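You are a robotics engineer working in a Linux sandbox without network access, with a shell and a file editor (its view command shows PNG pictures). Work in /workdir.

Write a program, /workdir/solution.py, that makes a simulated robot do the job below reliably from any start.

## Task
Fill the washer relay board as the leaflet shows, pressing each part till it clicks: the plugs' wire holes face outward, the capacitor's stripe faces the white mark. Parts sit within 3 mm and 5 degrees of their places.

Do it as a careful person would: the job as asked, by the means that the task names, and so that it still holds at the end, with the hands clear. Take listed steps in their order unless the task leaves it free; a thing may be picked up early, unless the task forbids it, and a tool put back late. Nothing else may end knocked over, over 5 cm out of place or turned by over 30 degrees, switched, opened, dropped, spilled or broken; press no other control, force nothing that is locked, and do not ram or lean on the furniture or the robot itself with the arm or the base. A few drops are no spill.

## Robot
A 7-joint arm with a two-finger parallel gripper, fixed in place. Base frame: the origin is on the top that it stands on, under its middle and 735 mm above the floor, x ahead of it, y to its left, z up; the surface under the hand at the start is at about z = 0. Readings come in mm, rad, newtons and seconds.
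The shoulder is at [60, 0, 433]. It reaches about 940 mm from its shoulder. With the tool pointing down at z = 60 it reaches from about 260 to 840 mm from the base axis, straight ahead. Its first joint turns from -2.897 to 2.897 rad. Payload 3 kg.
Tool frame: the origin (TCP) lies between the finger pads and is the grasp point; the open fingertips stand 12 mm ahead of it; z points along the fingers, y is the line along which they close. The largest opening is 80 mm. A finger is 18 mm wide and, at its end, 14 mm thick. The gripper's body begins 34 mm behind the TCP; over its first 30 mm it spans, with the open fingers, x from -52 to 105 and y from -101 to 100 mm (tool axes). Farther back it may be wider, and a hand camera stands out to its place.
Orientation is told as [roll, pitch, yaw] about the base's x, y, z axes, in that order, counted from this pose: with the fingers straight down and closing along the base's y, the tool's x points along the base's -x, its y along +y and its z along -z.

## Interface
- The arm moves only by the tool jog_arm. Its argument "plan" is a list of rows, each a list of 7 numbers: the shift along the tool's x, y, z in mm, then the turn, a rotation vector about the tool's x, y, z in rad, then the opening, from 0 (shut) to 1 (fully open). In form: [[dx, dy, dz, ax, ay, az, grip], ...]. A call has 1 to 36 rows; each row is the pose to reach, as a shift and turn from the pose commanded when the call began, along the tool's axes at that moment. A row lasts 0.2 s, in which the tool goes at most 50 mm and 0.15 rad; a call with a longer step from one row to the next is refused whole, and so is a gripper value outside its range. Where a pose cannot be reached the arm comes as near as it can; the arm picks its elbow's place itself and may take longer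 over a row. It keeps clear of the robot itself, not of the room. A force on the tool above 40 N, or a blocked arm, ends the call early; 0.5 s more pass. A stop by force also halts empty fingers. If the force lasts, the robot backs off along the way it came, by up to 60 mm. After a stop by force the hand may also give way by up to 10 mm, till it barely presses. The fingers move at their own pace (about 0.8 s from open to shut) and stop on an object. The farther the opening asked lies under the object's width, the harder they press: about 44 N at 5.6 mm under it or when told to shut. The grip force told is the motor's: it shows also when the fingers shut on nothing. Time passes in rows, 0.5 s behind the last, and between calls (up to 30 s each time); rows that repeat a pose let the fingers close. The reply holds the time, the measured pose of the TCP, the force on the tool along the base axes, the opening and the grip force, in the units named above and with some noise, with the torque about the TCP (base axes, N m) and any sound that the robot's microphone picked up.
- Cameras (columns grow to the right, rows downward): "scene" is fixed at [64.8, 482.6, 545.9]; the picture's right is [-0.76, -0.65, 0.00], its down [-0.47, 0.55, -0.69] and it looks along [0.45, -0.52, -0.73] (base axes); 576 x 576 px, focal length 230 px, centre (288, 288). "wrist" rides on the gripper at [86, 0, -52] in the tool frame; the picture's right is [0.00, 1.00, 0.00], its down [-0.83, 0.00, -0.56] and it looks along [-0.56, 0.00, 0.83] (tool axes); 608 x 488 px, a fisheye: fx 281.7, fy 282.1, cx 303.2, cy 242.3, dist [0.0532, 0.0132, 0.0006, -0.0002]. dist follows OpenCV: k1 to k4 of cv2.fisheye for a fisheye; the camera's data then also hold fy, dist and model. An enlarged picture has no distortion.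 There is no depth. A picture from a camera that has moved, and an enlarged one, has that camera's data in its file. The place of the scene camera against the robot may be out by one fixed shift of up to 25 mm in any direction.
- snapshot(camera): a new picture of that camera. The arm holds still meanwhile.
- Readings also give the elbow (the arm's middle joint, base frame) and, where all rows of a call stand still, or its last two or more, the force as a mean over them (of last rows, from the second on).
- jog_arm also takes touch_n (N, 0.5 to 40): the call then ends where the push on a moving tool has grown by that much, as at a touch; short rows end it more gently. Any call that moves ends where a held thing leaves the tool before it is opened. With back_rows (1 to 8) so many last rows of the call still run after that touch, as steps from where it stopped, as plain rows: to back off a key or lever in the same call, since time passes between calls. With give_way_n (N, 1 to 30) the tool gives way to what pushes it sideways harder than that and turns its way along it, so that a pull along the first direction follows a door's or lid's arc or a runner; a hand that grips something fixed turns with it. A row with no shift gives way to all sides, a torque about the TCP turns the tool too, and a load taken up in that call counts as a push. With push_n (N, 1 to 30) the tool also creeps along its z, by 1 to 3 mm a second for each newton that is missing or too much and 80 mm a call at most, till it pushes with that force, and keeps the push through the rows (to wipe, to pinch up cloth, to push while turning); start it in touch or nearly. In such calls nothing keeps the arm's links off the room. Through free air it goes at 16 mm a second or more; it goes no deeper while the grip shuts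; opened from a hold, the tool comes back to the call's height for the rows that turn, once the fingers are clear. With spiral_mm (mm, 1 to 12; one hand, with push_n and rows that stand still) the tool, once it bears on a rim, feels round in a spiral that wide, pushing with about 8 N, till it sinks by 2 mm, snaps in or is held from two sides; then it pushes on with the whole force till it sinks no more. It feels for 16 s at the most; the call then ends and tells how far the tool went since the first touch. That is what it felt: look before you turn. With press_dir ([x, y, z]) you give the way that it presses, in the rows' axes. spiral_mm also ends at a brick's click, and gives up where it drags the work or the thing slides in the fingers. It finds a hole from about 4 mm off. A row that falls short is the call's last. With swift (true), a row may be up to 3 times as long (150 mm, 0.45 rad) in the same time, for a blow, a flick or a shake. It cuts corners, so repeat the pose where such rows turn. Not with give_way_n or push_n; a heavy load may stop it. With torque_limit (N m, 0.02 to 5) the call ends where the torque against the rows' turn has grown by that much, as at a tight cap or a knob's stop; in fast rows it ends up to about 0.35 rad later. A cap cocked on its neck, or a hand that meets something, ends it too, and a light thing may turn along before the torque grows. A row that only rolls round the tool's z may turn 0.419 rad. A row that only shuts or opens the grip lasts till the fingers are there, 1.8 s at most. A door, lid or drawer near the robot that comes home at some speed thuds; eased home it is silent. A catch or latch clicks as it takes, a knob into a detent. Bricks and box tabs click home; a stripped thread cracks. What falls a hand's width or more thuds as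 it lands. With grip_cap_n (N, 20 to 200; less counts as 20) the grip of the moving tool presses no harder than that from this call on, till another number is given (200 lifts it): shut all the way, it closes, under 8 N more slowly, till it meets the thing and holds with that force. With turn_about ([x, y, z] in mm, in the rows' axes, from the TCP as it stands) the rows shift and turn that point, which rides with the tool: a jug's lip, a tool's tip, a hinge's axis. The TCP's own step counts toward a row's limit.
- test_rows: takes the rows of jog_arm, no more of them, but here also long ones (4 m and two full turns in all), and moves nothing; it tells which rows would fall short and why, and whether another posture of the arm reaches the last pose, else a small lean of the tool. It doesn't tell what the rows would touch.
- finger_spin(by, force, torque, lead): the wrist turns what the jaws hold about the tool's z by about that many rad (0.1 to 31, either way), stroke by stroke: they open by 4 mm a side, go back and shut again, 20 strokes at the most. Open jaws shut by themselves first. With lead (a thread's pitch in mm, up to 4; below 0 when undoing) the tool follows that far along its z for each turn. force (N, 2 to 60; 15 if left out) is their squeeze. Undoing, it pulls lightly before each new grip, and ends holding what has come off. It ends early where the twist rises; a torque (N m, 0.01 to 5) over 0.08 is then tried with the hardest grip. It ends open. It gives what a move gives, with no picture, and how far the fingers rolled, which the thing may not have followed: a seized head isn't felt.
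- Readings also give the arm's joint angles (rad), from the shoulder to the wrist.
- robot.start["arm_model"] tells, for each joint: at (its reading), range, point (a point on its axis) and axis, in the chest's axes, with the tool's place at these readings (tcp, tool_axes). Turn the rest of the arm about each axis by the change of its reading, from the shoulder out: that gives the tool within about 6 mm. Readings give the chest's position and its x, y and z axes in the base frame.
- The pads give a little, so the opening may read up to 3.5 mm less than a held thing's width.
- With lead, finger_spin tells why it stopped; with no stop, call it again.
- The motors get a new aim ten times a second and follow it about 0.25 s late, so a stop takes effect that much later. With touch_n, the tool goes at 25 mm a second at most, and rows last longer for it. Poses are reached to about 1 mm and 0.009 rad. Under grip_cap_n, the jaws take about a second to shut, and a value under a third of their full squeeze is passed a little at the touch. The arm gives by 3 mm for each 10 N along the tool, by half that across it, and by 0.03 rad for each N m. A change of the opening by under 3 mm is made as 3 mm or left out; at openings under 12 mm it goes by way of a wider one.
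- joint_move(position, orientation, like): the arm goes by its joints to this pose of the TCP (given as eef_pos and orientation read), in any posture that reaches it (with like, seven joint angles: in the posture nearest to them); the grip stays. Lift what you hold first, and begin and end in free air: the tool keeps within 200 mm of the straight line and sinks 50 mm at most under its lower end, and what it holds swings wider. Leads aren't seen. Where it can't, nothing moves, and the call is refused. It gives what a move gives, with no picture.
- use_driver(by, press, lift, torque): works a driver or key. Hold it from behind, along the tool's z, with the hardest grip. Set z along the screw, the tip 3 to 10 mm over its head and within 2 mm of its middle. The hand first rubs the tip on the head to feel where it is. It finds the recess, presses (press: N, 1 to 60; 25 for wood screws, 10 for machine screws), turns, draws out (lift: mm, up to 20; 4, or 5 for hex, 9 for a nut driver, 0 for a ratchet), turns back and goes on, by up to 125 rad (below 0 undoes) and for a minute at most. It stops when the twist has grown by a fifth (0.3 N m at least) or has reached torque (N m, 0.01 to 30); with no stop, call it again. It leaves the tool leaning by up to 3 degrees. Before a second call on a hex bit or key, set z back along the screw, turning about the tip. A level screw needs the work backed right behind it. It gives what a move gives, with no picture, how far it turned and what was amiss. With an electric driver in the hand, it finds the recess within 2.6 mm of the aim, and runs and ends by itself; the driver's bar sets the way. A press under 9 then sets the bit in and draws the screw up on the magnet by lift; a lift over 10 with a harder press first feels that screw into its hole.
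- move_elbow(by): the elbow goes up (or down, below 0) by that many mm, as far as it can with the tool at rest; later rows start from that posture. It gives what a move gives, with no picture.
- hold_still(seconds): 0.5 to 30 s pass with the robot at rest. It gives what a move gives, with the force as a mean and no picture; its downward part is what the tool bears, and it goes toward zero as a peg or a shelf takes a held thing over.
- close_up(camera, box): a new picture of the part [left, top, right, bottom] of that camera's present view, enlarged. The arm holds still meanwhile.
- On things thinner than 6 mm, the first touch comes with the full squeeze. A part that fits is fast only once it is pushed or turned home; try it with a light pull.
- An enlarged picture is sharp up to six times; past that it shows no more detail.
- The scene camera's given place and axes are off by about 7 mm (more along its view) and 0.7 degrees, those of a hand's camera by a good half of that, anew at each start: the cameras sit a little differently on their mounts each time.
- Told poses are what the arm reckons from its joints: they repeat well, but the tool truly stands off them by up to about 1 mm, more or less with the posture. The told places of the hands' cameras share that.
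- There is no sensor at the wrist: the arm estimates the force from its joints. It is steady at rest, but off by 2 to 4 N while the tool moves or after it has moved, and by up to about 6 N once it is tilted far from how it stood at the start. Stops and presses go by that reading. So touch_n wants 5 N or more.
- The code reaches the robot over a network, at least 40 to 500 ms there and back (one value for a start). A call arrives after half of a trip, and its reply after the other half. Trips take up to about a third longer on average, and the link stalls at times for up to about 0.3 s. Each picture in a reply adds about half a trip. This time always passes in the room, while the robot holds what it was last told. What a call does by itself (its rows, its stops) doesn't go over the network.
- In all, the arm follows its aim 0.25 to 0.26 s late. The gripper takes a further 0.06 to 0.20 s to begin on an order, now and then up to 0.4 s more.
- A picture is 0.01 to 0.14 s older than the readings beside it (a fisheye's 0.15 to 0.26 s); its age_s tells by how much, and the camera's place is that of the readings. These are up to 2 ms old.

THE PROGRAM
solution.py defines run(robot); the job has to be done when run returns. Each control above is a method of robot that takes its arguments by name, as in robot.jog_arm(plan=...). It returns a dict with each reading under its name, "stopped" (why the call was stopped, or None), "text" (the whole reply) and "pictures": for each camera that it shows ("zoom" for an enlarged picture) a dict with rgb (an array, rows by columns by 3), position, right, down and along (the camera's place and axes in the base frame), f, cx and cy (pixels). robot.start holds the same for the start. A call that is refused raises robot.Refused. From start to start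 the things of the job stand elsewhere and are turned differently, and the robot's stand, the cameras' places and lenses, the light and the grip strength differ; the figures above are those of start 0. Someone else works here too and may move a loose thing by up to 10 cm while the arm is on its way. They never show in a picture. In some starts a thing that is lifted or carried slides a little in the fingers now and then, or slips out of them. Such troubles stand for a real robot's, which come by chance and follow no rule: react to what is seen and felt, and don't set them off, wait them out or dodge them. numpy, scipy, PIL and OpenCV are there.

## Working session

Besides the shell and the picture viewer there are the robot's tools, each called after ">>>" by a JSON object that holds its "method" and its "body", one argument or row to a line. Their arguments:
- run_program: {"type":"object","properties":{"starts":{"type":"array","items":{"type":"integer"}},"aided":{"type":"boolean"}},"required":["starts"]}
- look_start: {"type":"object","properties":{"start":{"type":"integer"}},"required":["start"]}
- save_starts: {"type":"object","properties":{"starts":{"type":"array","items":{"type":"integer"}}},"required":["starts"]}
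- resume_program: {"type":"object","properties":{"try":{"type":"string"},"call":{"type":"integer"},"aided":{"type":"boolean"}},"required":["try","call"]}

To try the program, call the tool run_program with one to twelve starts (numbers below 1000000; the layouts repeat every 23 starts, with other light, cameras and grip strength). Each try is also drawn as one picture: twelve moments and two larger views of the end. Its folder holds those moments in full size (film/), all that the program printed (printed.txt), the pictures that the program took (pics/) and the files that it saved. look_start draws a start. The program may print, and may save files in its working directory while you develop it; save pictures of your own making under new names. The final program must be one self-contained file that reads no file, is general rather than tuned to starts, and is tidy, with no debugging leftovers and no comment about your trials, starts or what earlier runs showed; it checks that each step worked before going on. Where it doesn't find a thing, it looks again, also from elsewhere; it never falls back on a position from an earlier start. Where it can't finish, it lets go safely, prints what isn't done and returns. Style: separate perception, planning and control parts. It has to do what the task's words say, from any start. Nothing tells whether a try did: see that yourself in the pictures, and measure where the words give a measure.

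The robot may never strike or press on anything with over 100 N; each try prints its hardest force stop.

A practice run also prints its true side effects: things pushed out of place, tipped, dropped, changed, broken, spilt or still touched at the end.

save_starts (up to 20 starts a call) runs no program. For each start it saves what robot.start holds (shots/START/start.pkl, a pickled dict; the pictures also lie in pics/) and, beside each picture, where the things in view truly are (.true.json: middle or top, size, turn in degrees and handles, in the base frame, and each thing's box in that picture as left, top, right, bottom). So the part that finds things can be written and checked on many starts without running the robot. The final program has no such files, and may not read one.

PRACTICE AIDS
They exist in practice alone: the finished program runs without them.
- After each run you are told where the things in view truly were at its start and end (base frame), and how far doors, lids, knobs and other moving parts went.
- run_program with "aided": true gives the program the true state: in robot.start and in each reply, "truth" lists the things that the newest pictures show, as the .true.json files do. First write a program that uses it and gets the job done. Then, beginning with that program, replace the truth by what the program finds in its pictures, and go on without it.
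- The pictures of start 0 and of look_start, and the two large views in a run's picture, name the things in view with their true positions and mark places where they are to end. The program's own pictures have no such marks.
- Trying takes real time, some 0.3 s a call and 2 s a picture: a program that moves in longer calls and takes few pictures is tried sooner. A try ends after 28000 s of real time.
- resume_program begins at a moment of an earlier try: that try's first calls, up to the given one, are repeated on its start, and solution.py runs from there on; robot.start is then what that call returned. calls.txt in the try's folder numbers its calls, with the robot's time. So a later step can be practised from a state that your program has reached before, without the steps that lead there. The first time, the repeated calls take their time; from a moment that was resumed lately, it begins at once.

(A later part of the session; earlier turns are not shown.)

```bash
cd /workdir && cat src/f_parts.py src/g_marks.py src/h_spots.py
```

```text
# ======================================================================================
# Perception: the parts
# ======================================================================================

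FIN_THICKNESS, FIN_ROOT = 1.5, -5.0
FIN_PLACES = np.linspace(-1, 1, 7) * (HEAT_SINK.half[0] - FIN_THICKNESS / 2)


@functools.lru_cache(maxsize=None)
def part_wire(kind, step=1.2):
    """The edges of a part about its middle; they are a little rounded."""
    half = kind.half - 0.18
    body = Wire.prism(outline_of(kind, -0.18), -half[2], half[2], step)
    if kind is not HEAT_SINK:
        return body
    wires = [body.only((body.points[:, 2] < half[2] - 0.01) | (np.abs(body.points[:, 0]) > half[0] - 0.01))]
    for x in np.sort(np.add.outer(FIN_PLACES, (-FIN_THICKNESS / 2, FIN_THICKNESS / 2)).ravel())[1:-1]:
        wires.append(Wire.line(np.array([x, -half[1], half[2]]), np.array([x, half[1], half[2]]), (Z, Z), 3 * step))
        wires += [Wire.line(np.array([x, side * half[1], FIN_ROOT]), np.array([x, side * half[1], half[2]]),
                            (Y * side, Y * side), 3 * step) for side in (-1, 1)]
    for side in (-1, 1):
        wires.append(Wire.line(np.array([-half[0], side * half[1], FIN_ROOT]),
                               np.array([half[0], side * half[1], FIN_ROOT]), (Y * side, Y * side), step))
    return Wire.joined(wires)


@functools.lru_cache(maxsize=None)
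def part_skin(kind, step=3.0):
    """Points that cover a part's surface, about its middle."""
    points = kind.box.skin(step)
    if kind.round:
        points[:, :2] = unit(points[:, :2]) * np.abs(points[:, :2]).max(1, keepdims=True)
    return points


def depth_below(kind, rotation):
    """How far a turned part reaches down from its middle."""
    if kind.round:
        return kind.half[2] * abs(rotation[2, 2]) + kind.half[0] * np.hypot(*rotation[2, :2])
    return np.abs(rotation[2]) @ kind.half + kind.pins * max(rotation[2, 2], 0)


def ground_under(point, board):
    """The height of what lies under a point, and how far it is from there to a step in the ground."""
    local = apply(inverse(board), point) * (1, 1, 0)
    plate, frame = (np.abs(local[:2]) - box.half[:2] for box in (PLATE, FRAME))
    if frame.max() < 0:
        return SOCKET_FLOOR, 0.0
    if plate.max() < 0:
        return PLATE_TOP, min(-plate.max(), np.linalg.norm(np.maximum(frame, 0)))
    return 0.0, np.linalg.norm(np.maximum(plate, 0))


def downhill(point, board, within):
    """The ways in which the ground steps down near a point."""
    local = apply(inverse(board), point)[:2]
    ways = []
    for box, axis in itertools.product((PLATE, FRAME), (0, 1)):
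        beyond = np.abs(local) - box.half[:2]
        if abs(beyond[axis]) < within and beyond[1 - axis] < within:
            ways.append(board[:3, axis] * np.sign(local[axis]))
    return ways


def attitudes(kind):
    """The ways in which a part's shape can rest on level ground."""
    lying, on_end = turn(X * np.pi / 2), turn(Y * np.pi / 2)
    yaws = np.arange(0, 360 if kind is HEAT_SINK else 180, 10) * DEG
    if kind.round:
        return [np.eye(3)] + [turn(Z * yaw) @ lying for yaw in yaws]
    faces = [np.eye(3), lying] + [on_end] * (kind.size[0] not in kind.size[1:])
    return [turn(Z * yaw) @ face for face in faces for yaw in yaws]


def borders(view, kind, place, screens, width=1.3):
    """Points just inside and just outside a placed part's outline."""
    wire = visible_wire(part_wire(kind, 2.4), screens, outline=True)(view, place).placed(place)
    outward = unit(np.cross(wire.tangents, wire.points - view.eye))
    outward *= np.sign(np.einsum("ni,ni->n", outward, wire.points - place[:3, 3]))[:, None]
    return wire.points - width * outward, wire.points + width * outward


def fin_pairs():
    """Pairs of points on the heat sink with their face's normal: fin against gap, and two on a plain face."""
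    half, pitch = HEAT_SINK.half, FIN_PLACES[1] - FIN_PLACES[0]
    finned, plain = [], []
    for x, way in [*itertools.product(FIN_PLACES[:-1], [1]), *itertools.product(FIN_PLACES[1:], [-1])]:
        across = X * way * pitch / 2
        finned += [((x, y, half[2]), across, Z) for y in (-5.5, 0, 5.5)]
        finned += [((x, side * half[1], z), across, Y * side) for side in (-1, 1) for z in (-3, 2, 6.5, 11)]
        plain += [((0.9 * x, side * half[1], z), across, Y * side) for side in (-1, 1) for z in (-11, -7)]
        plain += [((0.9 * x, y, -half[2]), across, -Z) for y in (-4, 4)]
        plain += [((side * half[0], 0.45 * x, z), across[[1, 0, 2]], X * side) for side in (-1, 1) for z in (-9, 0, 9)]
    return np.array(finned), np.array(plain)


FIN_PAIRS = fin_pairs()


def surface_merits(view, kind, place, shifts, width, screens):
    """How well a part explains the picture's colours under each shift; the heat sink is known by its fins."""
    if kind is not HEAT_SINK:
        inside, outside = borders(view, kind, place, screens, width)
        if len(inside) < 8:
            return np.zeros(len(shifts))
        within, without = (sample(view.layer(kind.colour), shifted_pixels(view, points, shifts))[..., 0].mean(1)
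                           for points in (inside, outside))
        return within - 0.65 * without
    merits = np.zeros(len(shifts))
    for pairs, finned in zip(FIN_PAIRS, (True, False)):
        first, step, normals = (pairs[:, column] @ place[:3, :3].T for column in range(3))
        first = first + place[:3, 3]
        weights = np.maximum((normals * unit(view.eye - first)).sum(1) - 0.15, 0) * view.shows(first, screens)
        seen = weights > 0
        if seen.any():
            one, other = (sample(view.layer("tones"), shifted_pixels(view, points[seen], shifts))[..., 1]
                          for points in (first, first + step))
            values = np.tanh((one - other) / 0.3) if finned else -np.tanh(np.abs(one - other) / 0.2)
            merits += values @ weights[seen] / (weights.sum() + 3)
    return merits


def part_merits(view, kind, place, shifts, blur, screens):
    """How well a part explains the picture's edges and colours under each shift."""
    wire = visible_wire(part_wire(kind, 2.4), screens, outline=kind is HEAT_SINK)(view, place).placed(place)
    if len(wire.points) < 8:
        return np.zeros(len(shifts))
    return (edge_merits(view, wire, shifts, blur, "tones")
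            + 0.6 * surface_merits(view, kind, place, shifts, max(1.0, 1.2 * blur), screens))


def refine_part(kind, views, start, leeway, screens=(), axes=np.eye(3)):
    """The pose near a start at which a part's edges lie on those in the pictures, and a score from 0 to 1.

    The leeway is along and about the given axes. Each picture may be out by a little of its own.
    """
    def arrange(values, index):
        place = pose(turn(axes @ values[3:6]) @ start[:3, :3], start[:3, 3] + axes @ values[:3])
        return place, views[index].camera @ pose(None, (*values[6 + 2 * index:][:2], 0))

    reaches = np.minimum((2.2, 1.6, 1.2, 0.9, 0.7), 1.0 if kind is HEAT_SINK else 9)
    leeway = [*leeway] + [0.12 if len(views) > 1 else 0.01] * (2 * len(views))
    values, agreement = fit_wire(views, visible_wire(part_wire(kind), screens), arrange, np.zeros(len(leeway)),
                                 leeway, reaches)
    place = arrange(values, 0)[0]
    surfaces = [surface_merits(view, kind, place, (view.eye - arrange(values, index)[1][:3, 3])[None], 1.3, screens)
                for index, view in enumerate(views)]
    share = 0.45 if kind is HEAT_SINK else 0.3
    return place, (1 - share) * agreement + share * np.mean(surfaces)


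def best_of(trials, count):
    return [place for _, place in sorted(trials, key=lambda trial: -trial[0])[:count]]


def best_shift(kind, views, place, shifts, blur, screens):
    merits = sum(part_merits(view, kind, place, shifts, blur, screens) for view in views)
    return merits.max(), shifted(place, shifts[merits.argmax()])


def locate(kind, views, seed, reach, board, screens=()):
    """The pose of a part's shape within reach of a seed point, and its score."""
    size = np.linalg.norm(kind.half)
    uneven = ground_under(seed, board)[1] < size + reach
    rises = (-8, -4, 0, 4, 8) if uneven and len(views) > 1 else [0]
    coarse = 1.6 if kind is HEAT_SINK else 2.2

    def roughly(rotation, sunk=0.0):
        place = pose(rotation, (*seed[:2], max(ground_under(seed, board)[0] - sunk, 0) + depth_below(kind, rotation)))
        return best_shift(kind, views, place, grid(*[spaced(-reach, reach, coarse)] * 2, rises), 0.6 * coarse, screens)

    def finely(starts, turns, leeway):
        shifts = grid(*[spaced(-3, 3, 1.0)] * 2, (-2, 0, 2) if len(rises) > 1 else [0])
        trials = [best_shift(kind, views, pose(rotation @ start[:3, :3], start[:3, 3]), shifts, 0.6, screens)
                  for start in starts for rotation in turns]
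        return max((refine_part(kind, views, start, leeway, screens) for start in best_of(trials, 4)), key=lambda fit: fit[1])

    swings = [turn(Z * angle * DEG) for angle in (-4, 0, 4)]
    flat = best_of([roughly(rotation) for rotation in attitudes(kind)], 6)
    place, score = finely(flat, swings, (3, 3, 3 if uneven else 0.1 + 0.3 * kind.pins, 0.004, 0.004, 0.2))
    if score > 0.55 and ground_under(place[:3, 3], board)[1] > size + 2:
        return place, score
    leaning = best_of([roughly(turn(np.cross(Z, way) * angle * DEG) @ rotation, PLATE_TOP) for angle in (13, 25, 36)
                       for way in downhill(place[:3, 3], board, size) for rotation in attitudes(kind)], 5)
    tips = [turn(turn(Z * way) @ X * angle * DEG) for way in np.arange(8) * 45 * DEG for angle in (10, 25)]
    loose = (3, 3, 3, 0.2, 0.2, 0.2)
    fits = [finely([place] + flat[:2], tips, loose)] + ([finely(leaning, swings, loose)] if leaning else [])
    tilted, tilted_score = max(fits, key=lambda fit: fit[1])
    return (tilted, tilted_score) if tilted_score > score + (0.03 if len(views) > 1 else 0.07) else (place, score)


def stands_round(kind, place):
    """Whether a part looks the same after any turn about the vertical."""
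    return kind.round and abs(place[2, 2]) > 0.95


def relocate(kind, view, place, reach, screens=()):
    """The pose and score of a part that should rest about as it did, within reach of where it was."""
    shifts = grid(*[spaced(-reach, reach, 1.5)] * 2, [0])
    angles = [0] if stands_round(kind, place) else np.arange(-2, 3) * min(reach, 6) * DEG
    trials = [best_shift(kind, [view], pose(turn(Z * angle) @ place[:3, :3], place[:3, 3]), shifts, 0.9, screens)
              for angle in angles]
    leeway = (3, 3, 0.1, 0.002, 0.002, 1e-4 if stands_round(kind, place) else 0.2)
    return max((refine_part(kind, [view], start, leeway, screens) for start in best_of(trials, 2)), key=lambda fit: fit[1])


def locate_held(kind, view, held):
    """The pose in the tool's frame and the score of a part that may have slid or swung between the pads."""
    axes, place = view.tool[:3, :3], view.tool @ held
    start, score = refine_part(kind, [view], place, (0.5, 0.3, 0.5, 0.01, 0.03, 0.01), axes=axes)
    if score < 0.7 or gap(start, place)[0] > 1.2:
        shifts = grid(spaced(-8, 8, 1.0), [0], spaced(-4, 11, 1.0)) @ axes.T
        trials = [best_shift(kind, [view], pose(turn(axes[:, 1] * angle) @ place[:3, :3], place[:3, 3]), shifts, 0.7, ())
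                  for angle in np.arange(-32, 33, 4) * DEG]
        for trial in best_of(trials, 4):
            slid, slid_score = refine_part(kind, [view], trial, (2, 0.3, 2, 0.01, 0.1, 0.01), axes=axes)
            if slid_score > score + 0.02:
                start, score = slid, slid_score
    return inverse(view.tool) @ start, score


# ======================================================================================
# Perception: which way round a part lies
# ======================================================================================

STRIPE_ANGLE = 44 * DEG


@dataclass
class Mark:
    """A patch on a part's face, and how much it differs from its border on a logarithmic scale."""
    inside: np.ndarray
    border: np.ndarray
    normal: np.ndarray
    contrast: float


def patch(face, middle, length, width, contrast, rise=0.0):
    """A rectangular mark on a face, which is a pose with its z pointing out of the part."""
    inside = grid(spaced(-length / 2, length / 2, 0.35), spaced(-width / 2, width / 2, 0.35), [rise])
    border = Wire.drawn(rectangle(length + 2, width + 2), 0, 0.7).points
    return Mark(apply(face, inside + (*middle, 0)), apply(face, border + (*middle, 0)), face[:3, 2], contrast)


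def disc(face, diameter, border, contrast):
    inside = np.concatenate([Wire.drawn(circle(diameter * share), 0, 1).points for share in (0.45, 0.75)])
    return Mark(apply(face, inside), apply(face, Wire.drawn(circle(border), 0, 1).points), face[:3, 2], contrast)


@functools.lru_cache(maxsize=None)
def part_marks(kind):
    """The print, screws, wire holes and pins that tell a part's faces apart."""
    top, front = pose(None, Z * kind.half[2]), pose(turn(X * np.pi / 2), -Y * kind.half[1])
    bottom = pose(turn(X * np.pi), -Z * kind.half[2])
    if kind is TRANSFORMER:
        return [patch(top, (0, y), 13, 3, 0.12) for y in (-3, 3)]
    if kind is HEATER_RELAY:
        return [patch(top, (0, y), 9, 2.8, 0.15) for y in (-2.6, 2.6)]
    if kind is FUSE:
        return [patch(top, (0, y), 9, 2.6, 0.2) for y in (-2.2, 2.2)]
    if kind is CUBE_RELAY:
        return ([patch(top, (0, y), 9, 2.8, 0.2) for y in (-3, 3)]
                + [patch(bottom, pin, 2, 2, 0.3, 1.0) for pin in grid((-5.9, 5.9), (-4.6, 4.6))])
    if kind is CAPACITOR:
        return [disc(top, 13, 15.5, 0.25)]
    if kind is BUZZER:
        return [disc(top, 9.5, 13, 0.5)]
    if kind is HEAT_SINK:
        return []
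    poles = round((kind.size[0] - 3) / 5)
    places = (np.arange(poles) - (poles - 1) / 2) * 5.08
    return [patch(front, (x, 1.8), 2.4, 4, 0.3) for x in places] + [patch(top, (x, 0), 2.6, 2.6, 0.2) for x in places]


@functools.lru_cache(maxsize=None)
def symmetries(kind):
    """The turns after which a part's body has about the same shape as before."""
    if kind.round:
        return [np.eye(4), pose(turn(X * np.pi))]
    if kind is HEAT_SINK:
        return [np.eye(4)]
    turns = np.round(Rotation.create_group("O").as_matrix())
    return [pose(rotation) for rotation in turns if np.allclose(np.abs(rotation) @ kind.size, kind.size, atol=1)]


def mark_contrast(view, mark, place, screens):
    """How much a mark's patch differs from its border in a picture, and how well it can be seen, from 0 to 1."""
    inside, border = apply(place, mark.inside), apply(place, mark.border)
    middle = inside.mean(0)
    facing = (place[:3, :3] @ mark.normal) @ unit(view.eye - middle)
    if facing < 0.2 or view.shows(np.concatenate([inside[::7], border[::3]]), screens).mean() < 0.9:
        return 0.0, 0.0
    within, around = (sample(view.layer("tones"), view.pixels(points)) for points in (inside, border))
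    within, around = (np.linalg.norm(tones - np.median(around, 0), axis=1) for tones in (within, around))
    return within.mean() - np.percentile(around, 30), ramp(facing, 0.2, 0.45) * ramp(facing * view.scale(middle), 0.3, 1.5)


def mark_evidence(view, mark, place, screens):
    """How strongly a picture speaks for a mark, or below zero against it."""
    contrast, clearness = mark_contrast(view, mark, place, screens)
    return clearness * (np.clip(contrast / mark.contrast, 0, 1) - 0.45)


def orient(kind, views, place, screens=()):
    """Turns the pose of a part's shape so that its marks agree with the pictures.

    Gives the pose, and by how much it beats those with another top and those with another front.
    """
    marks = part_marks(kind)
    poses = [place @ symmetry for symmetry in symmetries(kind)]
    merits = np.array([sum(mark_evidence(view, mark, option, screens) for view in views for mark in marks)
                       for option in poses])
    best = poses[merits.argmax()]
    leads = [merits.max() - max((merit for merit, other in zip(merits, poses) if other[:3, axis] @ best[:3, axis] < 0.5),
                                default=-9) for axis in (2, 1)]
    return best, leads[0], (leads[1] if kind.keyed and not kind.round else 9)


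def face_stripe(views, place, screens=()):
    """Turns a standing capacitor's pose about its axis till the stripe looks along -y. Also gives how clear that is."""
    radius, top = CAPACITOR.half[1:]
    angles = np.arange(360) * DEG
    ring = np.column_stack([np.sin(angles), -np.cos(angles), 0 * angles])
    pale, weight, vents = np.zeros(360), np.full(360, 1e-3), np.zeros(360)
    for view in views:
        bands = [(ring * (radius - 0.7) + Z * top, 0 * ring + Z)] + [(ring * radius + Z * z, ring) for z in (-4, 4, 11)]
        for points, normals in bands:
            points = apply(place, points)
            facing = (normals @ place[:3, :3].T * unit(view.eye - points)).sum(1)
            trust = ramp(facing, 0.25, 0.6) * view.shows(points, screens)
            pale += trust * (1 - sample(view.layer("blue"), view.pixels(points))[:, 0])
            weight += trust
        for spoke in np.arange(2.0, 5.1, 0.5):
            points = apply(place, ring * spoke + Z * top)
            tones = sample(view.layer("tones"), view.pixels(points))[:, 1]
            vents += (ndimage.median_filter(tones, 45, mode="wrap") - tones) * view.shows(points, screens)
    off = np.abs(wrap(angles))
    window = np.where(off < STRIPE_ANGLE / 2, 1.0, np.where(off < STRIPE_ANGLE, -1.0, 0.0))
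    match = np.array([np.roll(window, step) @ (pale / weight) for step in range(360)]) / (window > 0).sum()
    near = match.argmax() + np.arange(-12, 13)
    cross = ndimage.gaussian_filter1d(vents.reshape(4, 90).sum(0), 2, mode="wrap")[near % 90]
    return place @ flat_pose(0, 0, near[cross.argmax()] * DEG), match.max()


# ======================================================================================
# Perception: small things that stand out from the bench
# ======================================================================================

SPOT_STEP = 1.5


@dataclass
class Spot:
    """A place where a part may lie, and the kinds that its colour allows."""
    point: np.ndarray
    strength: float
    kinds: list


def standing_out(looks, shown):
    """For each cell of a map, how much it differs from the cells round it along every line through it."""
    least = np.full(shown.shape, np.inf, np.float32)
    for angle in np.arange(12) * 15 * DEG:
        offset = np.array([np.cos(angle), np.sin(angle)]) * 23 / SPOT_STEP
        ends = []
        for way in (1, -1):
            shift = np.float32([[1, 0, way * offset[0]], [0, 1, way * offset[1]]])
            other, known = (cv2.warpAffine(image, shift, shown.shape[::-1]) for image in (looks, shown))
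            ends.append(np.linalg.norm(other - looks, axis=-1) * (known > 0.99))
        least = np.minimum(least, 0.75 * np.maximum(*ends) + 0.25 * np.minimum(*ends))
    return least * (shown > 0.99)


def find_spots(view, board, around, reach, screens=()):
    """The spots within reach of a place, the clearest first."""
    ground = ground_points(pose(board[:3, :3], (*around[:2], 0)), reach, reach, SPOT_STEP, 16)
    colours = view.colours(ground)
    shown = cv2.erode(view.shows(ground, screens).astype(np.float32), np.ones((5, 5)))
    tone = np.log(colours.mean(-1) + 16)
    ripple = np.abs(tone - cv2.medianBlur(tone, 3))
    looks = cv2.GaussianBlur(np.dstack([tone, 1.3 * tints(colours), 3 * ripple]), (0, 0), 2.4 / SPOT_STEP)
    strength = cv2.GaussianBlur(standing_out(looks, shown), (0, 0), 3.5 / SPOT_STEP)
    peaks = (strength > 0.1) & (strength == ndimage.maximum_filter(strength, int(17 / SPOT_STEP)))
    shares = {colour: cv2.GaussianBlur(likeness(colours, colour), (0, 0), 3 / SPOT_STEP) for colour in HUES}
    spots = []
    for cell in zip(*np.nonzero(peaks)):
        colour = max(shares, key=lambda name: shares[name][cell])
        coloured = [kind for kind in KINDS if kind.colour == colour and shares[colour][cell] > 0.2]
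        neutral = [kind for kind in KINDS if (kind.colour not in HUES or kind is CAPACITOR) and shares[colour][cell] < 0.6]
        spots.append(Spot(ground[cell], strength[cell], list(dict.fromkeys(coloured + neutral))))
    return sorted(spots, key=lambda spot: -spot.strength)
```

```bash
cd /workdir && cat src/i_clutter.py src/p_motion.py src/q_scene.py
```

```text
# ======================================================================================
# Perception: the leaflet's stand and the cloths on the bench
# ======================================================================================

LEAFLET_WIDTH, LEAFLET_DEPTH, LEAFLET_RIDGE = 420.0, 193.0, np.array([0, 135.0, 265.0])
MAP_STEP, MAP_HALF = 6.0, np.array([720.0, 450.0])
HEAP_SLOPE, HEAP_TOP = 1.4, 135.0


def paperiness(view):
    """How much each pixel looks like white paper, from 0 to 1."""
    image = cv2.GaussianBlur(view.rgb * view.lens.balance, (0, 0), 1.0)
    value, tint = image.mean(-1), tints(image)
    bench = np.percentile(value[tint[..., 1] <= min(-0.2, np.percentile(tint[..., 1], 10))], 50)
    warmth = tint[..., 0] - tint[..., 1]
    return ramp(warmth, 0.0, 0.07) * ramp(warmth, 0.36, 0.24) * ramp(value / bench, 0.5, 0.8)


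def find_leaflet(views, board):
    """The pose of the middle of the leaflet's lower edge, or None. The sheet leans back along that pose's y."""
    def on_sheet(across, up):
        return np.outer(across, X * LEAFLET_WIDTH / 2) + np.outer(up, LEAFLET_RIDGE)

    along, up, ends = np.linspace(-0.95, 0.95, 14), np.linspace(0.04, 0.6, 5), np.repeat((-1, 1), 5)
    edge = np.concatenate([on_sheet(along, 0 * along), on_sheet(ends, np.tile(up, 2))])
    inward = np.concatenate([np.tile(unit(LEAFLET_RIDGE), (14, 1)), np.outer(-ends, X)])
    outward = np.concatenate([np.tile(-Y, (14, 1)), np.outer(ends, X)])
    middle = on_sheet(*grid(np.linspace(-0.8, 0.8, 5), (0.2, 0.5, 0.8)).T)
    layers = [paperiness(view) for view in views]

    def search(centre, shifts, angles, band):
        trials = []
        points = np.concatenate([edge + band * inward, edge + band * outward, middle])
        weights = np.concatenate([np.ones(len(edge)), -np.ones(len(edge)), np.full(len(middle), 0.4)]) / len(edge)
        for angle in angles:
            place = centre @ flat_pose(0, 0, angle)
            tried = apply(place, points) + (shifts @ board[:3, :3].T)[:, None]
            merits = sum(sample(layer, view.pixels(tried)) * view.covers(view.pixels(tried)) for view, layer in zip(views, layers))
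            merits = merits @ weights / len(views)
            trials.append((merits.max(), shifted(place, board[:3, :3] @ shifts[merits.argmax()])))
        return trials

    rough = search(board, grid(spaced(-600, 600, 24), spaced(90, 400, 16), [0]), np.arange(-48, 49, 6) * DEG, 16)
    fine = [search(place, grid(spaced(-24, 24, 4), spaced(-16, 16, 4), [0]), np.arange(-4, 5) * DEG, 5) for place in best_of(rough, 4)]
    merit, place = max(itertools.chain(*fine), key=lambda trial: trial[0])
    return place if merit > 0.25 else None


def leaflet_boxes(leaflet):
    lean = np.arctan2(*LEAFLET_RIDGE[1:])
    half = LEAFLET_WIDTH / 2 + 6
    sheet = Box.spanning((-half, -4, 0), (half, 90, np.linalg.norm(LEAFLET_RIDGE) + 5)).placed(pose(turn(X * -lean)))
    return [box.placed(leaflet) for box in (sheet, Box.spanning((-half, 80, 0), (half, LEAFLET_DEPTH, 160)))]


def heap_heights(views, board, ground, screens):
    """Guessed heights of the large things whose colour is neither the bench's nor grey."""
    local = apply(inverse(board), ground)
    colours = [(view.colours(ground), view.shows(ground, screens)) for view in views]
    colours = [(tints(seen), shown & (seen.max(-1) > 0.3 * np.median(seen[shown]))) for seen, shown in colours]
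    beside = PLATE.distance(local) > 90
    bench = np.median(np.concatenate([tint[shown & beside] for tint, shown in colours]), 0)
    odd, plain = np.zeros(ground.shape[:2], bool), PLATE.distance(local) < 3
    for tint, shown in colours:
        share = np.clip(tint @ bench / (bench @ bench), -0.2, 1.45)
        difference = np.linalg.norm(tint - share[..., None] * bench, axis=-1)
        odd |= shown & (difference > 0.22)
        plain |= shown & (difference < 0.12)
    heaps = ndimage.binary_opening(ndimage.binary_closing(odd & ~plain, iterations=1), np.ones((3, 3)))
    labels, count = ndimage.label(heaps)
    large = ndimage.sum(heaps, labels, np.arange(count + 1)) * MAP_STEP ** 2 > 60 ** 2
    heaps = ndimage.binary_fill_holes(large[labels])
    return np.minimum((ndimage.distance_transform_edt(heaps) * MAP_STEP - 2).clip(0) * HEAP_SLOPE, HEAP_TOP)


class Heaps:
    """The heaps of cloth, as a map of heights round the fixture."""

    def __init__(self, views, board, screens):
        self.to_map = inverse(board)
        self.heights = heap_heights(views, board, ground_points(board, *MAP_HALF, MAP_STEP, 0), screens)
        free = np.arange(0, 330, MAP_STEP) >= self.heights[..., None]
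        free[0, 0, 0] = False
        self.distances = np.float32(np.where(free, ndimage.distance_transform_edt(free) - 0.5,
                                             0.5 - ndimage.distance_transform_edt(~free)) * MAP_STEP)

    def cells(self, points):
        cells = np.rint((apply(self.to_map, points) + (*MAP_HALF, 0)) / MAP_STEP).astype(int)
        return tuple(np.clip(cells[..., axis], 0, size - 1) for axis, size in zip((1, 0, 2), self.distances.shape))

    def distance(self, points):
        return self.distances[self.cells(points)]

    def height(self, points):
        return self.heights[self.cells(points)[:2]]

    def hides(self, points, eye):
        """Whether a heap stands between the eye and each point."""
        hidden = np.zeros(np.shape(points)[:-1], bool)
        for share in np.linspace(0.02, 0.8, 20):
            on_ray = points + (eye - points) * share
            hidden |= self.height(on_ray) > on_ray[..., 2]
        return hidden

# ======================================================================================
# Planning: clearances, postures and paths
# ======================================================================================

BODY_POINTS = np.concatenate([box.skin(9) for box in HAND_BODY[:6]] + [box.skin(22) for box in HAND_BODY[6:]])
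COARSE_BODY_POINTS = np.concatenate([box.skin(24) for box in HAND_BODY])
OWN_BOXES = [STAND.grown(8), PEDESTAL, COLUMN.grown(8), POLE, Box.spanning((-8, -68, 240), (128, 68, 380)),
             Box.spanning((-40, -100, 370), (160, 100, 500))]
BODY_MARGIN = 3.0
FINGER_MARGIN = 0.8
ARM_MARGIN = 8.0


@functools.lru_cache(maxsize=None)
def finger_points(opening):
    return np.concatenate([box.skin(4) for box in finger_boxes(opening)])


@dataclass
class Reach:
    """A pose of the tool with its opening, the shift from which it comes straight there, and the postures for that."""
    tool: np.ndarray
    opening: float
    back: np.ndarray
    joints: np.ndarray
    costs: np.ndarray

    @property
    def start(self):
        return shifted(self.tool, self.back)

    def costs_from(self, joints):
        return self.costs + 0.3 * np.linalg.norm(self.joints - joints[..., None, :], axis=-1)


class Space:
    """The things that the robot has to keep clear of: boxes on the bench top, and heaps that may give a little."""

    def __init__(self, boxes, heaps=None, give=0.0):
        self.boxes, self.heaps, self.give = list(boxes) + OWN_BOXES, heaps, give
        self.centres = np.array([box.frame[:3, 3] for box in self.boxes])
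        self.axes = np.array([box.frame[:3, :3] for box in self.boxes])
        self.halves = np.array([box.half for box in self.boxes])

    def distances(self, point):
        beyond = np.abs(np.einsum("nji,nj->ni", self.axes, point - self.centres)) - self.halves
        return np.linalg.norm(np.maximum(beyond, 0), axis=1)

    def room(self, points, limit=40.0):
        """The least distance of the points from anything, told up to a limit."""
        low, high = points.min(0), points.max(0)
        least = min(limit, low[2], self.heaps.distance(points).min() + self.give if self.heaps else limit)
        reach = self.distances((low + high) / 2) - np.linalg.norm(high - low) / 2
        for index in np.argsort(reach):
            if reach[index] >= least:
                break
            least = min(least, self.boxes[index].distance(points).min())
        return least

    def hand_room(self, tool, opening, load=None, coarse=False):
        """The room to spare round the hand and what it carries; below zero it is too near something."""
        room = self.room(apply(tool, finger_points(round(opening)))) - FINGER_MARGIN
        if room > 0 and load is not None:
            room = min(room, self.room(apply(tool, load)))
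        if room > 0:
            room = min(room, self.room(apply(tool, COARSE_BODY_POINTS if coarse else BODY_POINTS)) - BODY_MARGIN)
        return room

    def arm_room(self, joints):
        """The room to spare round the arm's links, for each of many postures."""
        centres, radii = arm_balls(joints)
        room = (centres[..., 2] - radii).min(-1)
        if self.heaps:
            room = np.minimum(room, (self.heaps.distance(centres) - radii).min(-1) + self.give)
        for box in self.boxes:
            if box.frame[2, 3] + np.abs(box.frame[2, :3]) @ box.half < centres[..., 2].min() - 120:
                continue
            first = 5 if any(box is own for own in OWN_BOXES[4:]) else 0
            room = np.minimum(room, (box.distance(centres) - radii)[..., first:].min(-1))
        return room - ARM_MARGIN

    def good_postures(self, tool):
        """The clear postures for a tool pose and a cost for each; the least awkward comes first."""
        joints = postures(tool)
        joints = joints[(joints[:, 1] > -0.9) & (np.abs(joints[:, 2]) < 1.7) & (joints[:, 5] < 2.25)]
        joints = joints[(np.minimum(joints - JOINT_LOW, JOINT_HIGH - joints) > 0.06).all(1)]
        if len(joints) == 0:
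            return joints, np.zeros(0)
        room = self.arm_room(joints)
        slack = np.minimum(joints - JOINT_LOW, JOINT_HIGH - joints)
        cost = (14 * (np.maximum(0.35 - slack, 0) ** 2).sum(1) + 0.5 * joints[:, 2] ** 2
                + np.maximum(35 - room, 0) / 35 + np.maximum(600 - link_poses(joints)[3][:, 2, 3], 0) / 120
                + 4 * np.maximum(0.7 - joints[:, 3], 0))
        order = [index for index in np.argsort(cost) if room[index] > 0]
        return joints[order], cost[order]

    def reach(self, tool, openings, rise=0.0, load=None, upright=False):
        """How to come to a pose from a height above it, with the first opening that has room; or None."""
        for opening in openings:
            room = self.hand_room(tool, opening)
            if room <= 0:
                continue
            aslant = [tool[:3, 2] * rise / tool[2, 2]] if rise and not upright and -0.98 < tool[2, 2] < -0.5 else []
            for back in [Z * rise] + aslant:
                if (all(self.hand_room(shifted(tool, back * share), opening) > 0 for share in (0.25, 0.5, 0.75) if rise)
                        and self.hand_room(shifted(tool, back), opening, load) > 2):
                    joints, costs = self.good_postures(shifted(tool, back))
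                    if rise and len(joints):
                        below, below_costs = self.good_postures(tool)
                        apart = np.abs(joints[:, None] - below).max(-1)
                        costs = (costs + np.where(apart < 0.4, below_costs + apart, np.inf).min(1, initial=np.inf)) / 2
                    if np.isfinite(costs).any():
                        tight = max(3 - room, 0) / 4 + 0.4 * (opening != openings[0])
                        return Reach(tool, opening, back, joints[np.isfinite(costs)], costs[np.isfinite(costs)] + tight)
        return None

    def stretch_is_clear(self, start, end, opening, load, margin):
        """Whether the straight way between two postures is clear. The margin grows away from both ends."""
        tools = link_poses(np.linspace(start, end, 9))[-1]
        length = sum(distance + 130 * angle for distance, angle in map(gap, tools[:-1], tools[1:]))
        shares = np.linspace(0, 1, int(length / 14) + 3)[1:-1]
        joints = start + (end - start) * shares[:, None]
        if self.arm_room(joints).min() < -ARM_MARGIN / 2:
            return False
        tools = link_poses(joints)[-1]
        needed = np.minimum(margin, np.minimum(shares, 1 - shares) * length * 0.15)
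        order = np.argsort(np.abs(shares - 0.5))
        return all(self.hand_room(tools[i], opening, load, coarse=needed[i] > 9) > needed[i] - 1 for i in order)

    def path(self, start, end, opening, load=None, margin=12.0):
        """Postures that lead from start to end by clear straight stretches, or None."""
        clear = functools.partial(self.stretch_is_clear, opening=opening, load=load, margin=margin)
        if clear(start, end):
            return [end]
        ends = [link_poses(joints)[-1] for joints in (start, end)]
        layers = []
        for joints, tool in zip((start, end), ends):
            outward = unit([*(tool[:2, 3] - SHOULDER[:2]), 0])
            layer = [joints]
            for rise, out in ((45, 0), (20, 50), (100, 20), (100, -60), (60, 100), (190, 0), (190, 80), (280, -40)):
                near = self.nearest_posture(shifted(tool, Z * rise + outward * out), joints)
                if near is not None and np.abs(near - joints).max() < 1.2:
                    layer.append(near)
            layers.append(layer)
        middle = []
        mean = (start + end) / 2
        tool = link_poses(mean)[-1]
        outward = unit([*(tool[:2, 3] - SHOULDER[:2]), 0])
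        for radius, height in itertools.product((270, 340, 420), (110, 190, 300, 400)):
            place = SHOULDER * (1, 1, 0) + outward * radius + Z * height
            near = self.nearest_posture(pose(tool[:3, :3], place), mean)
            if near is not None:
                middle.append(near)
        nodes = layers[0] + layers[1] + middle
        nodes = [joints for index, joints in enumerate(nodes) if index in (0, len(layers[0]))
                 or self.hand_room(link_poses(joints)[-1], opening, load) > margin]
        return shortest_way(nodes, next(i for i, joints in enumerate(nodes) if joints is end), clear)

    def nearest_posture(self, tool, like):
        joints, cost = self.good_postures(tool)
        if len(joints) == 0:
            return None
        return joints[np.argmin(np.linalg.norm(joints - like, axis=1) + 0.15 * cost)]


def shortest_way(nodes, goal, clear):
    """The cheapest chain of clear stretches from the first node to the goal; low ways cost less."""
    places = link_poses(np.array(nodes))[-1][:, :3, 3]
    queue, reached = [(0.0, 0, [])], set()
    while queue:
        cost, index, way = heapq.heappop(queue)
        if index in reached or (way and not clear(nodes[way[-1]], nodes[index])):
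            continue
        reached.add(index)
        if index == goal:
            return [nodes[step] for step in way[1:] + [index]]
        for other in set(range(len(nodes))) - reached:
            step = np.linalg.norm(nodes[other] - nodes[index]) + 0.15 + places[other, 2] / 400
            heapq.heappush(queue, (cost + step, other, way + [index]))
    return None



# ======================================================================================
# Planning: what is known of the bench, and from where to look at it
# ======================================================================================

# The arm keeps to the part of the bench round the fixture. These boxes fence it in, in the fixture's first axes.
FENCE = [Box.spanning((-2000, 385, 0), (2000, 900, 2000)), Box.spanning((-1200, -2000, 0), (-610, 900, 2000)),
         Box.spanning((590, -2000, 0), (1500, 900, 260))]
SOCKET_BLOCK = Box.spanning((*-FRAME.half[:2], 0), (*FRAME.half[:2], SOCKET_TOP))


@dataclass(eq=False)
class Part:
    """A part on the bench, with the near pictures taken since it last moved. It is sure once they tell how it lies."""
    kind: Kind
    place: np.ndarray
    sure: bool = False
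    socket: Socket = None
    views: list = field(default_factory=list)

    @property
    def middle(self):
        return self.place[:3, 3]

    @property
    def box(self):
        return self.kind.box.grown(0 if self.sure else 3).placed(self.place)

    @property
    def skin(self):
        return apply(self.place, part_skin(self.kind))

    @property
    def lean(self):
        """How far it is tipped from resting on a face."""
        if self.kind.round:
            return abs(wrap(np.arccos(np.clip(self.place[2, 2], -1, 1)), np.pi / 2))
        return np.arccos(min(np.abs(self.place[2, :3]).max(), 1))

    @property
    def upright(self):
        return self.place[2, 2] > np.cos(5 * DEG)


class Scene:
    """The fixture, the parts and the other things on the bench."""

    def __init__(self, board, furniture, heaps):
        self.home, self.board, self.heaps = board, board, heaps
        self.furniture = furniture + [box.placed(board) for box in FENCE]
        self.parts = []
        self.failed_reaches = []
        self.kept_free = []

    def loose(self, kind=None):
        return [part for part in self.parts if part.socket is None and kind in (None, part.kind)]

    def missing(self):
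        return [kind for kind in KINDS
                if sum(part.kind is kind for part in self.parts) < sum(socket.kind is kind for socket in SOCKETS)]

    def empty_sockets(self):
        return [socket for socket in SOCKETS if all(part.socket is not socket for part in self.parts)]

    def move_board(self, board, riders=()):
        """Takes a new pose of the board, along with the fitted parts and the others that ride on the fixture."""
        for part in self.parts:
            if part.socket or part in riders:
                part.place, part.views = board @ inverse(self.board) @ part.place, []
        self.board = board

    def riders(self):
        return [part for part in self.loose() if part.skin[:, 2].min() > PLATE_TOP / 2
                and ground_under(part.middle, self.board)[0] > 0]

    def boxes(self, without=None):
        return ([box.placed(self.board) for box in (PLATE, SOCKET_BLOCK)]
                + [part.box for part in self.parts if part is not without] + self.furniture)

    def space(self, without=None, give=0.0):
        return Space(self.boxes(without), self.heaps, give)

    def screens(self, point, without=None, within=110):
        """The parts that may hide something near a point."""
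        return [part.box for part in self.parts if part is not without and np.linalg.norm(part.middle - point) < within]

    def reluctance(self, tool):
        """An added cost for poses like those at which something went wrong."""
        return 2.0 * sum(distance < 14 and angle < 0.3 for distance, angle in (gap(tool, old) for old in self.failed_reaches))


@dataclass
class Sight:
    """A way to look at a point: along a bearing and down from an elevation, with the point off the picture's middle."""
    bearing: float
    elevation: float
    distance: float
    cost: float = 0.0
    off_middle: float = 0.0

    def tool(self, point):
        ahead = turn(Z * self.bearing)
        along = ahead @ (np.cos(self.elevation), 0, -np.sin(self.elevation))
        right = ahead @ Y
        axes = np.column_stack([right, np.cross(along, right), along]) @ turn(X * self.off_middle)
        return pose(axes, point - along * self.distance) @ inverse(CAMERA_MOUNT)


BEARINGS = np.arange(0, 360, 20) * DEG


def plan_look(space, joints, opening, point, sights, load=None, targets=None, screens=()):
    """The way to the cheapest of some sights, or None. Sights from which targets are hidden cost more."""
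    options = []
    for sight in sights:
        tool = sight.tool(point)
        hidden = 0.0
        if targets is not None:
            eye = apply(tool, CAMERA_MOUNT[:3, 3])
            hidden = np.any([screen.hides(targets, eye) for screen in [*screens, *BASE_BOXES]], 0).mean()
        if hidden < 0.6:
            options.append((sight.cost + 4 * hidden, tool))
    found = []
    for cost, tool in sorted(options, key=lambda option: option[0]):
        if len(found) >= 14 and cost > min(found)[0] - 0.3:
            break
        reach = space.reach(tool, [opening], load=load) if space.hand_room(tool, opening, load, coarse=True) > 9 else None
        if reach:
            costs = reach.costs_from(joints)
            found.append((cost + costs.min(), tuple(reach.joints[costs.argmin()])))
    ways = (space.path(joints, np.array(posture), opening, load) for _, posture in sorted(found)[:5])
    return next((way for way in ways if way is not None), None)


def overhead_sights(height):
    return [Sight(bearing, elevation * DEG, height, (90 - elevation) / 25, 12 * DEG)
            for elevation in (90, 75, 60) for bearing in BEARINGS]


def part_sights(part):
    """Ways to look at a part from near by: from above first, then aslant and from other sides than before."""
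    before = [unit(part.middle - view.eye) for view in part.views]
    sights = []
    for elevation, bearing, distance in itertools.product((78, 60, 45, 35), BEARINGS, (170, 220)):
        along = turn(Z * bearing) @ (np.cos(elevation * DEG), 0, -np.sin(elevation * DEG))
        cost = (distance - 170) / 70 + sum(6 * max(along @ old - 0.72, 0) / 0.28 for old in before)
        if not before:
            cost += (78 - elevation) / 22
        else:
            wanted = part.place[:3, 1 if abs(part.place[2, 2]) > 0.7 else 2]
            cost += abs(elevation - 45) / 25 + (len(before) < 3) * 1.5 * (1 - abs(unit(along * (1, 1, 0)) @ wanted))
        sights.append(Sight(bearing, elevation * DEG, distance, cost, -4 * DEG if elevation < 70 else 6 * DEG))
    return sights
```

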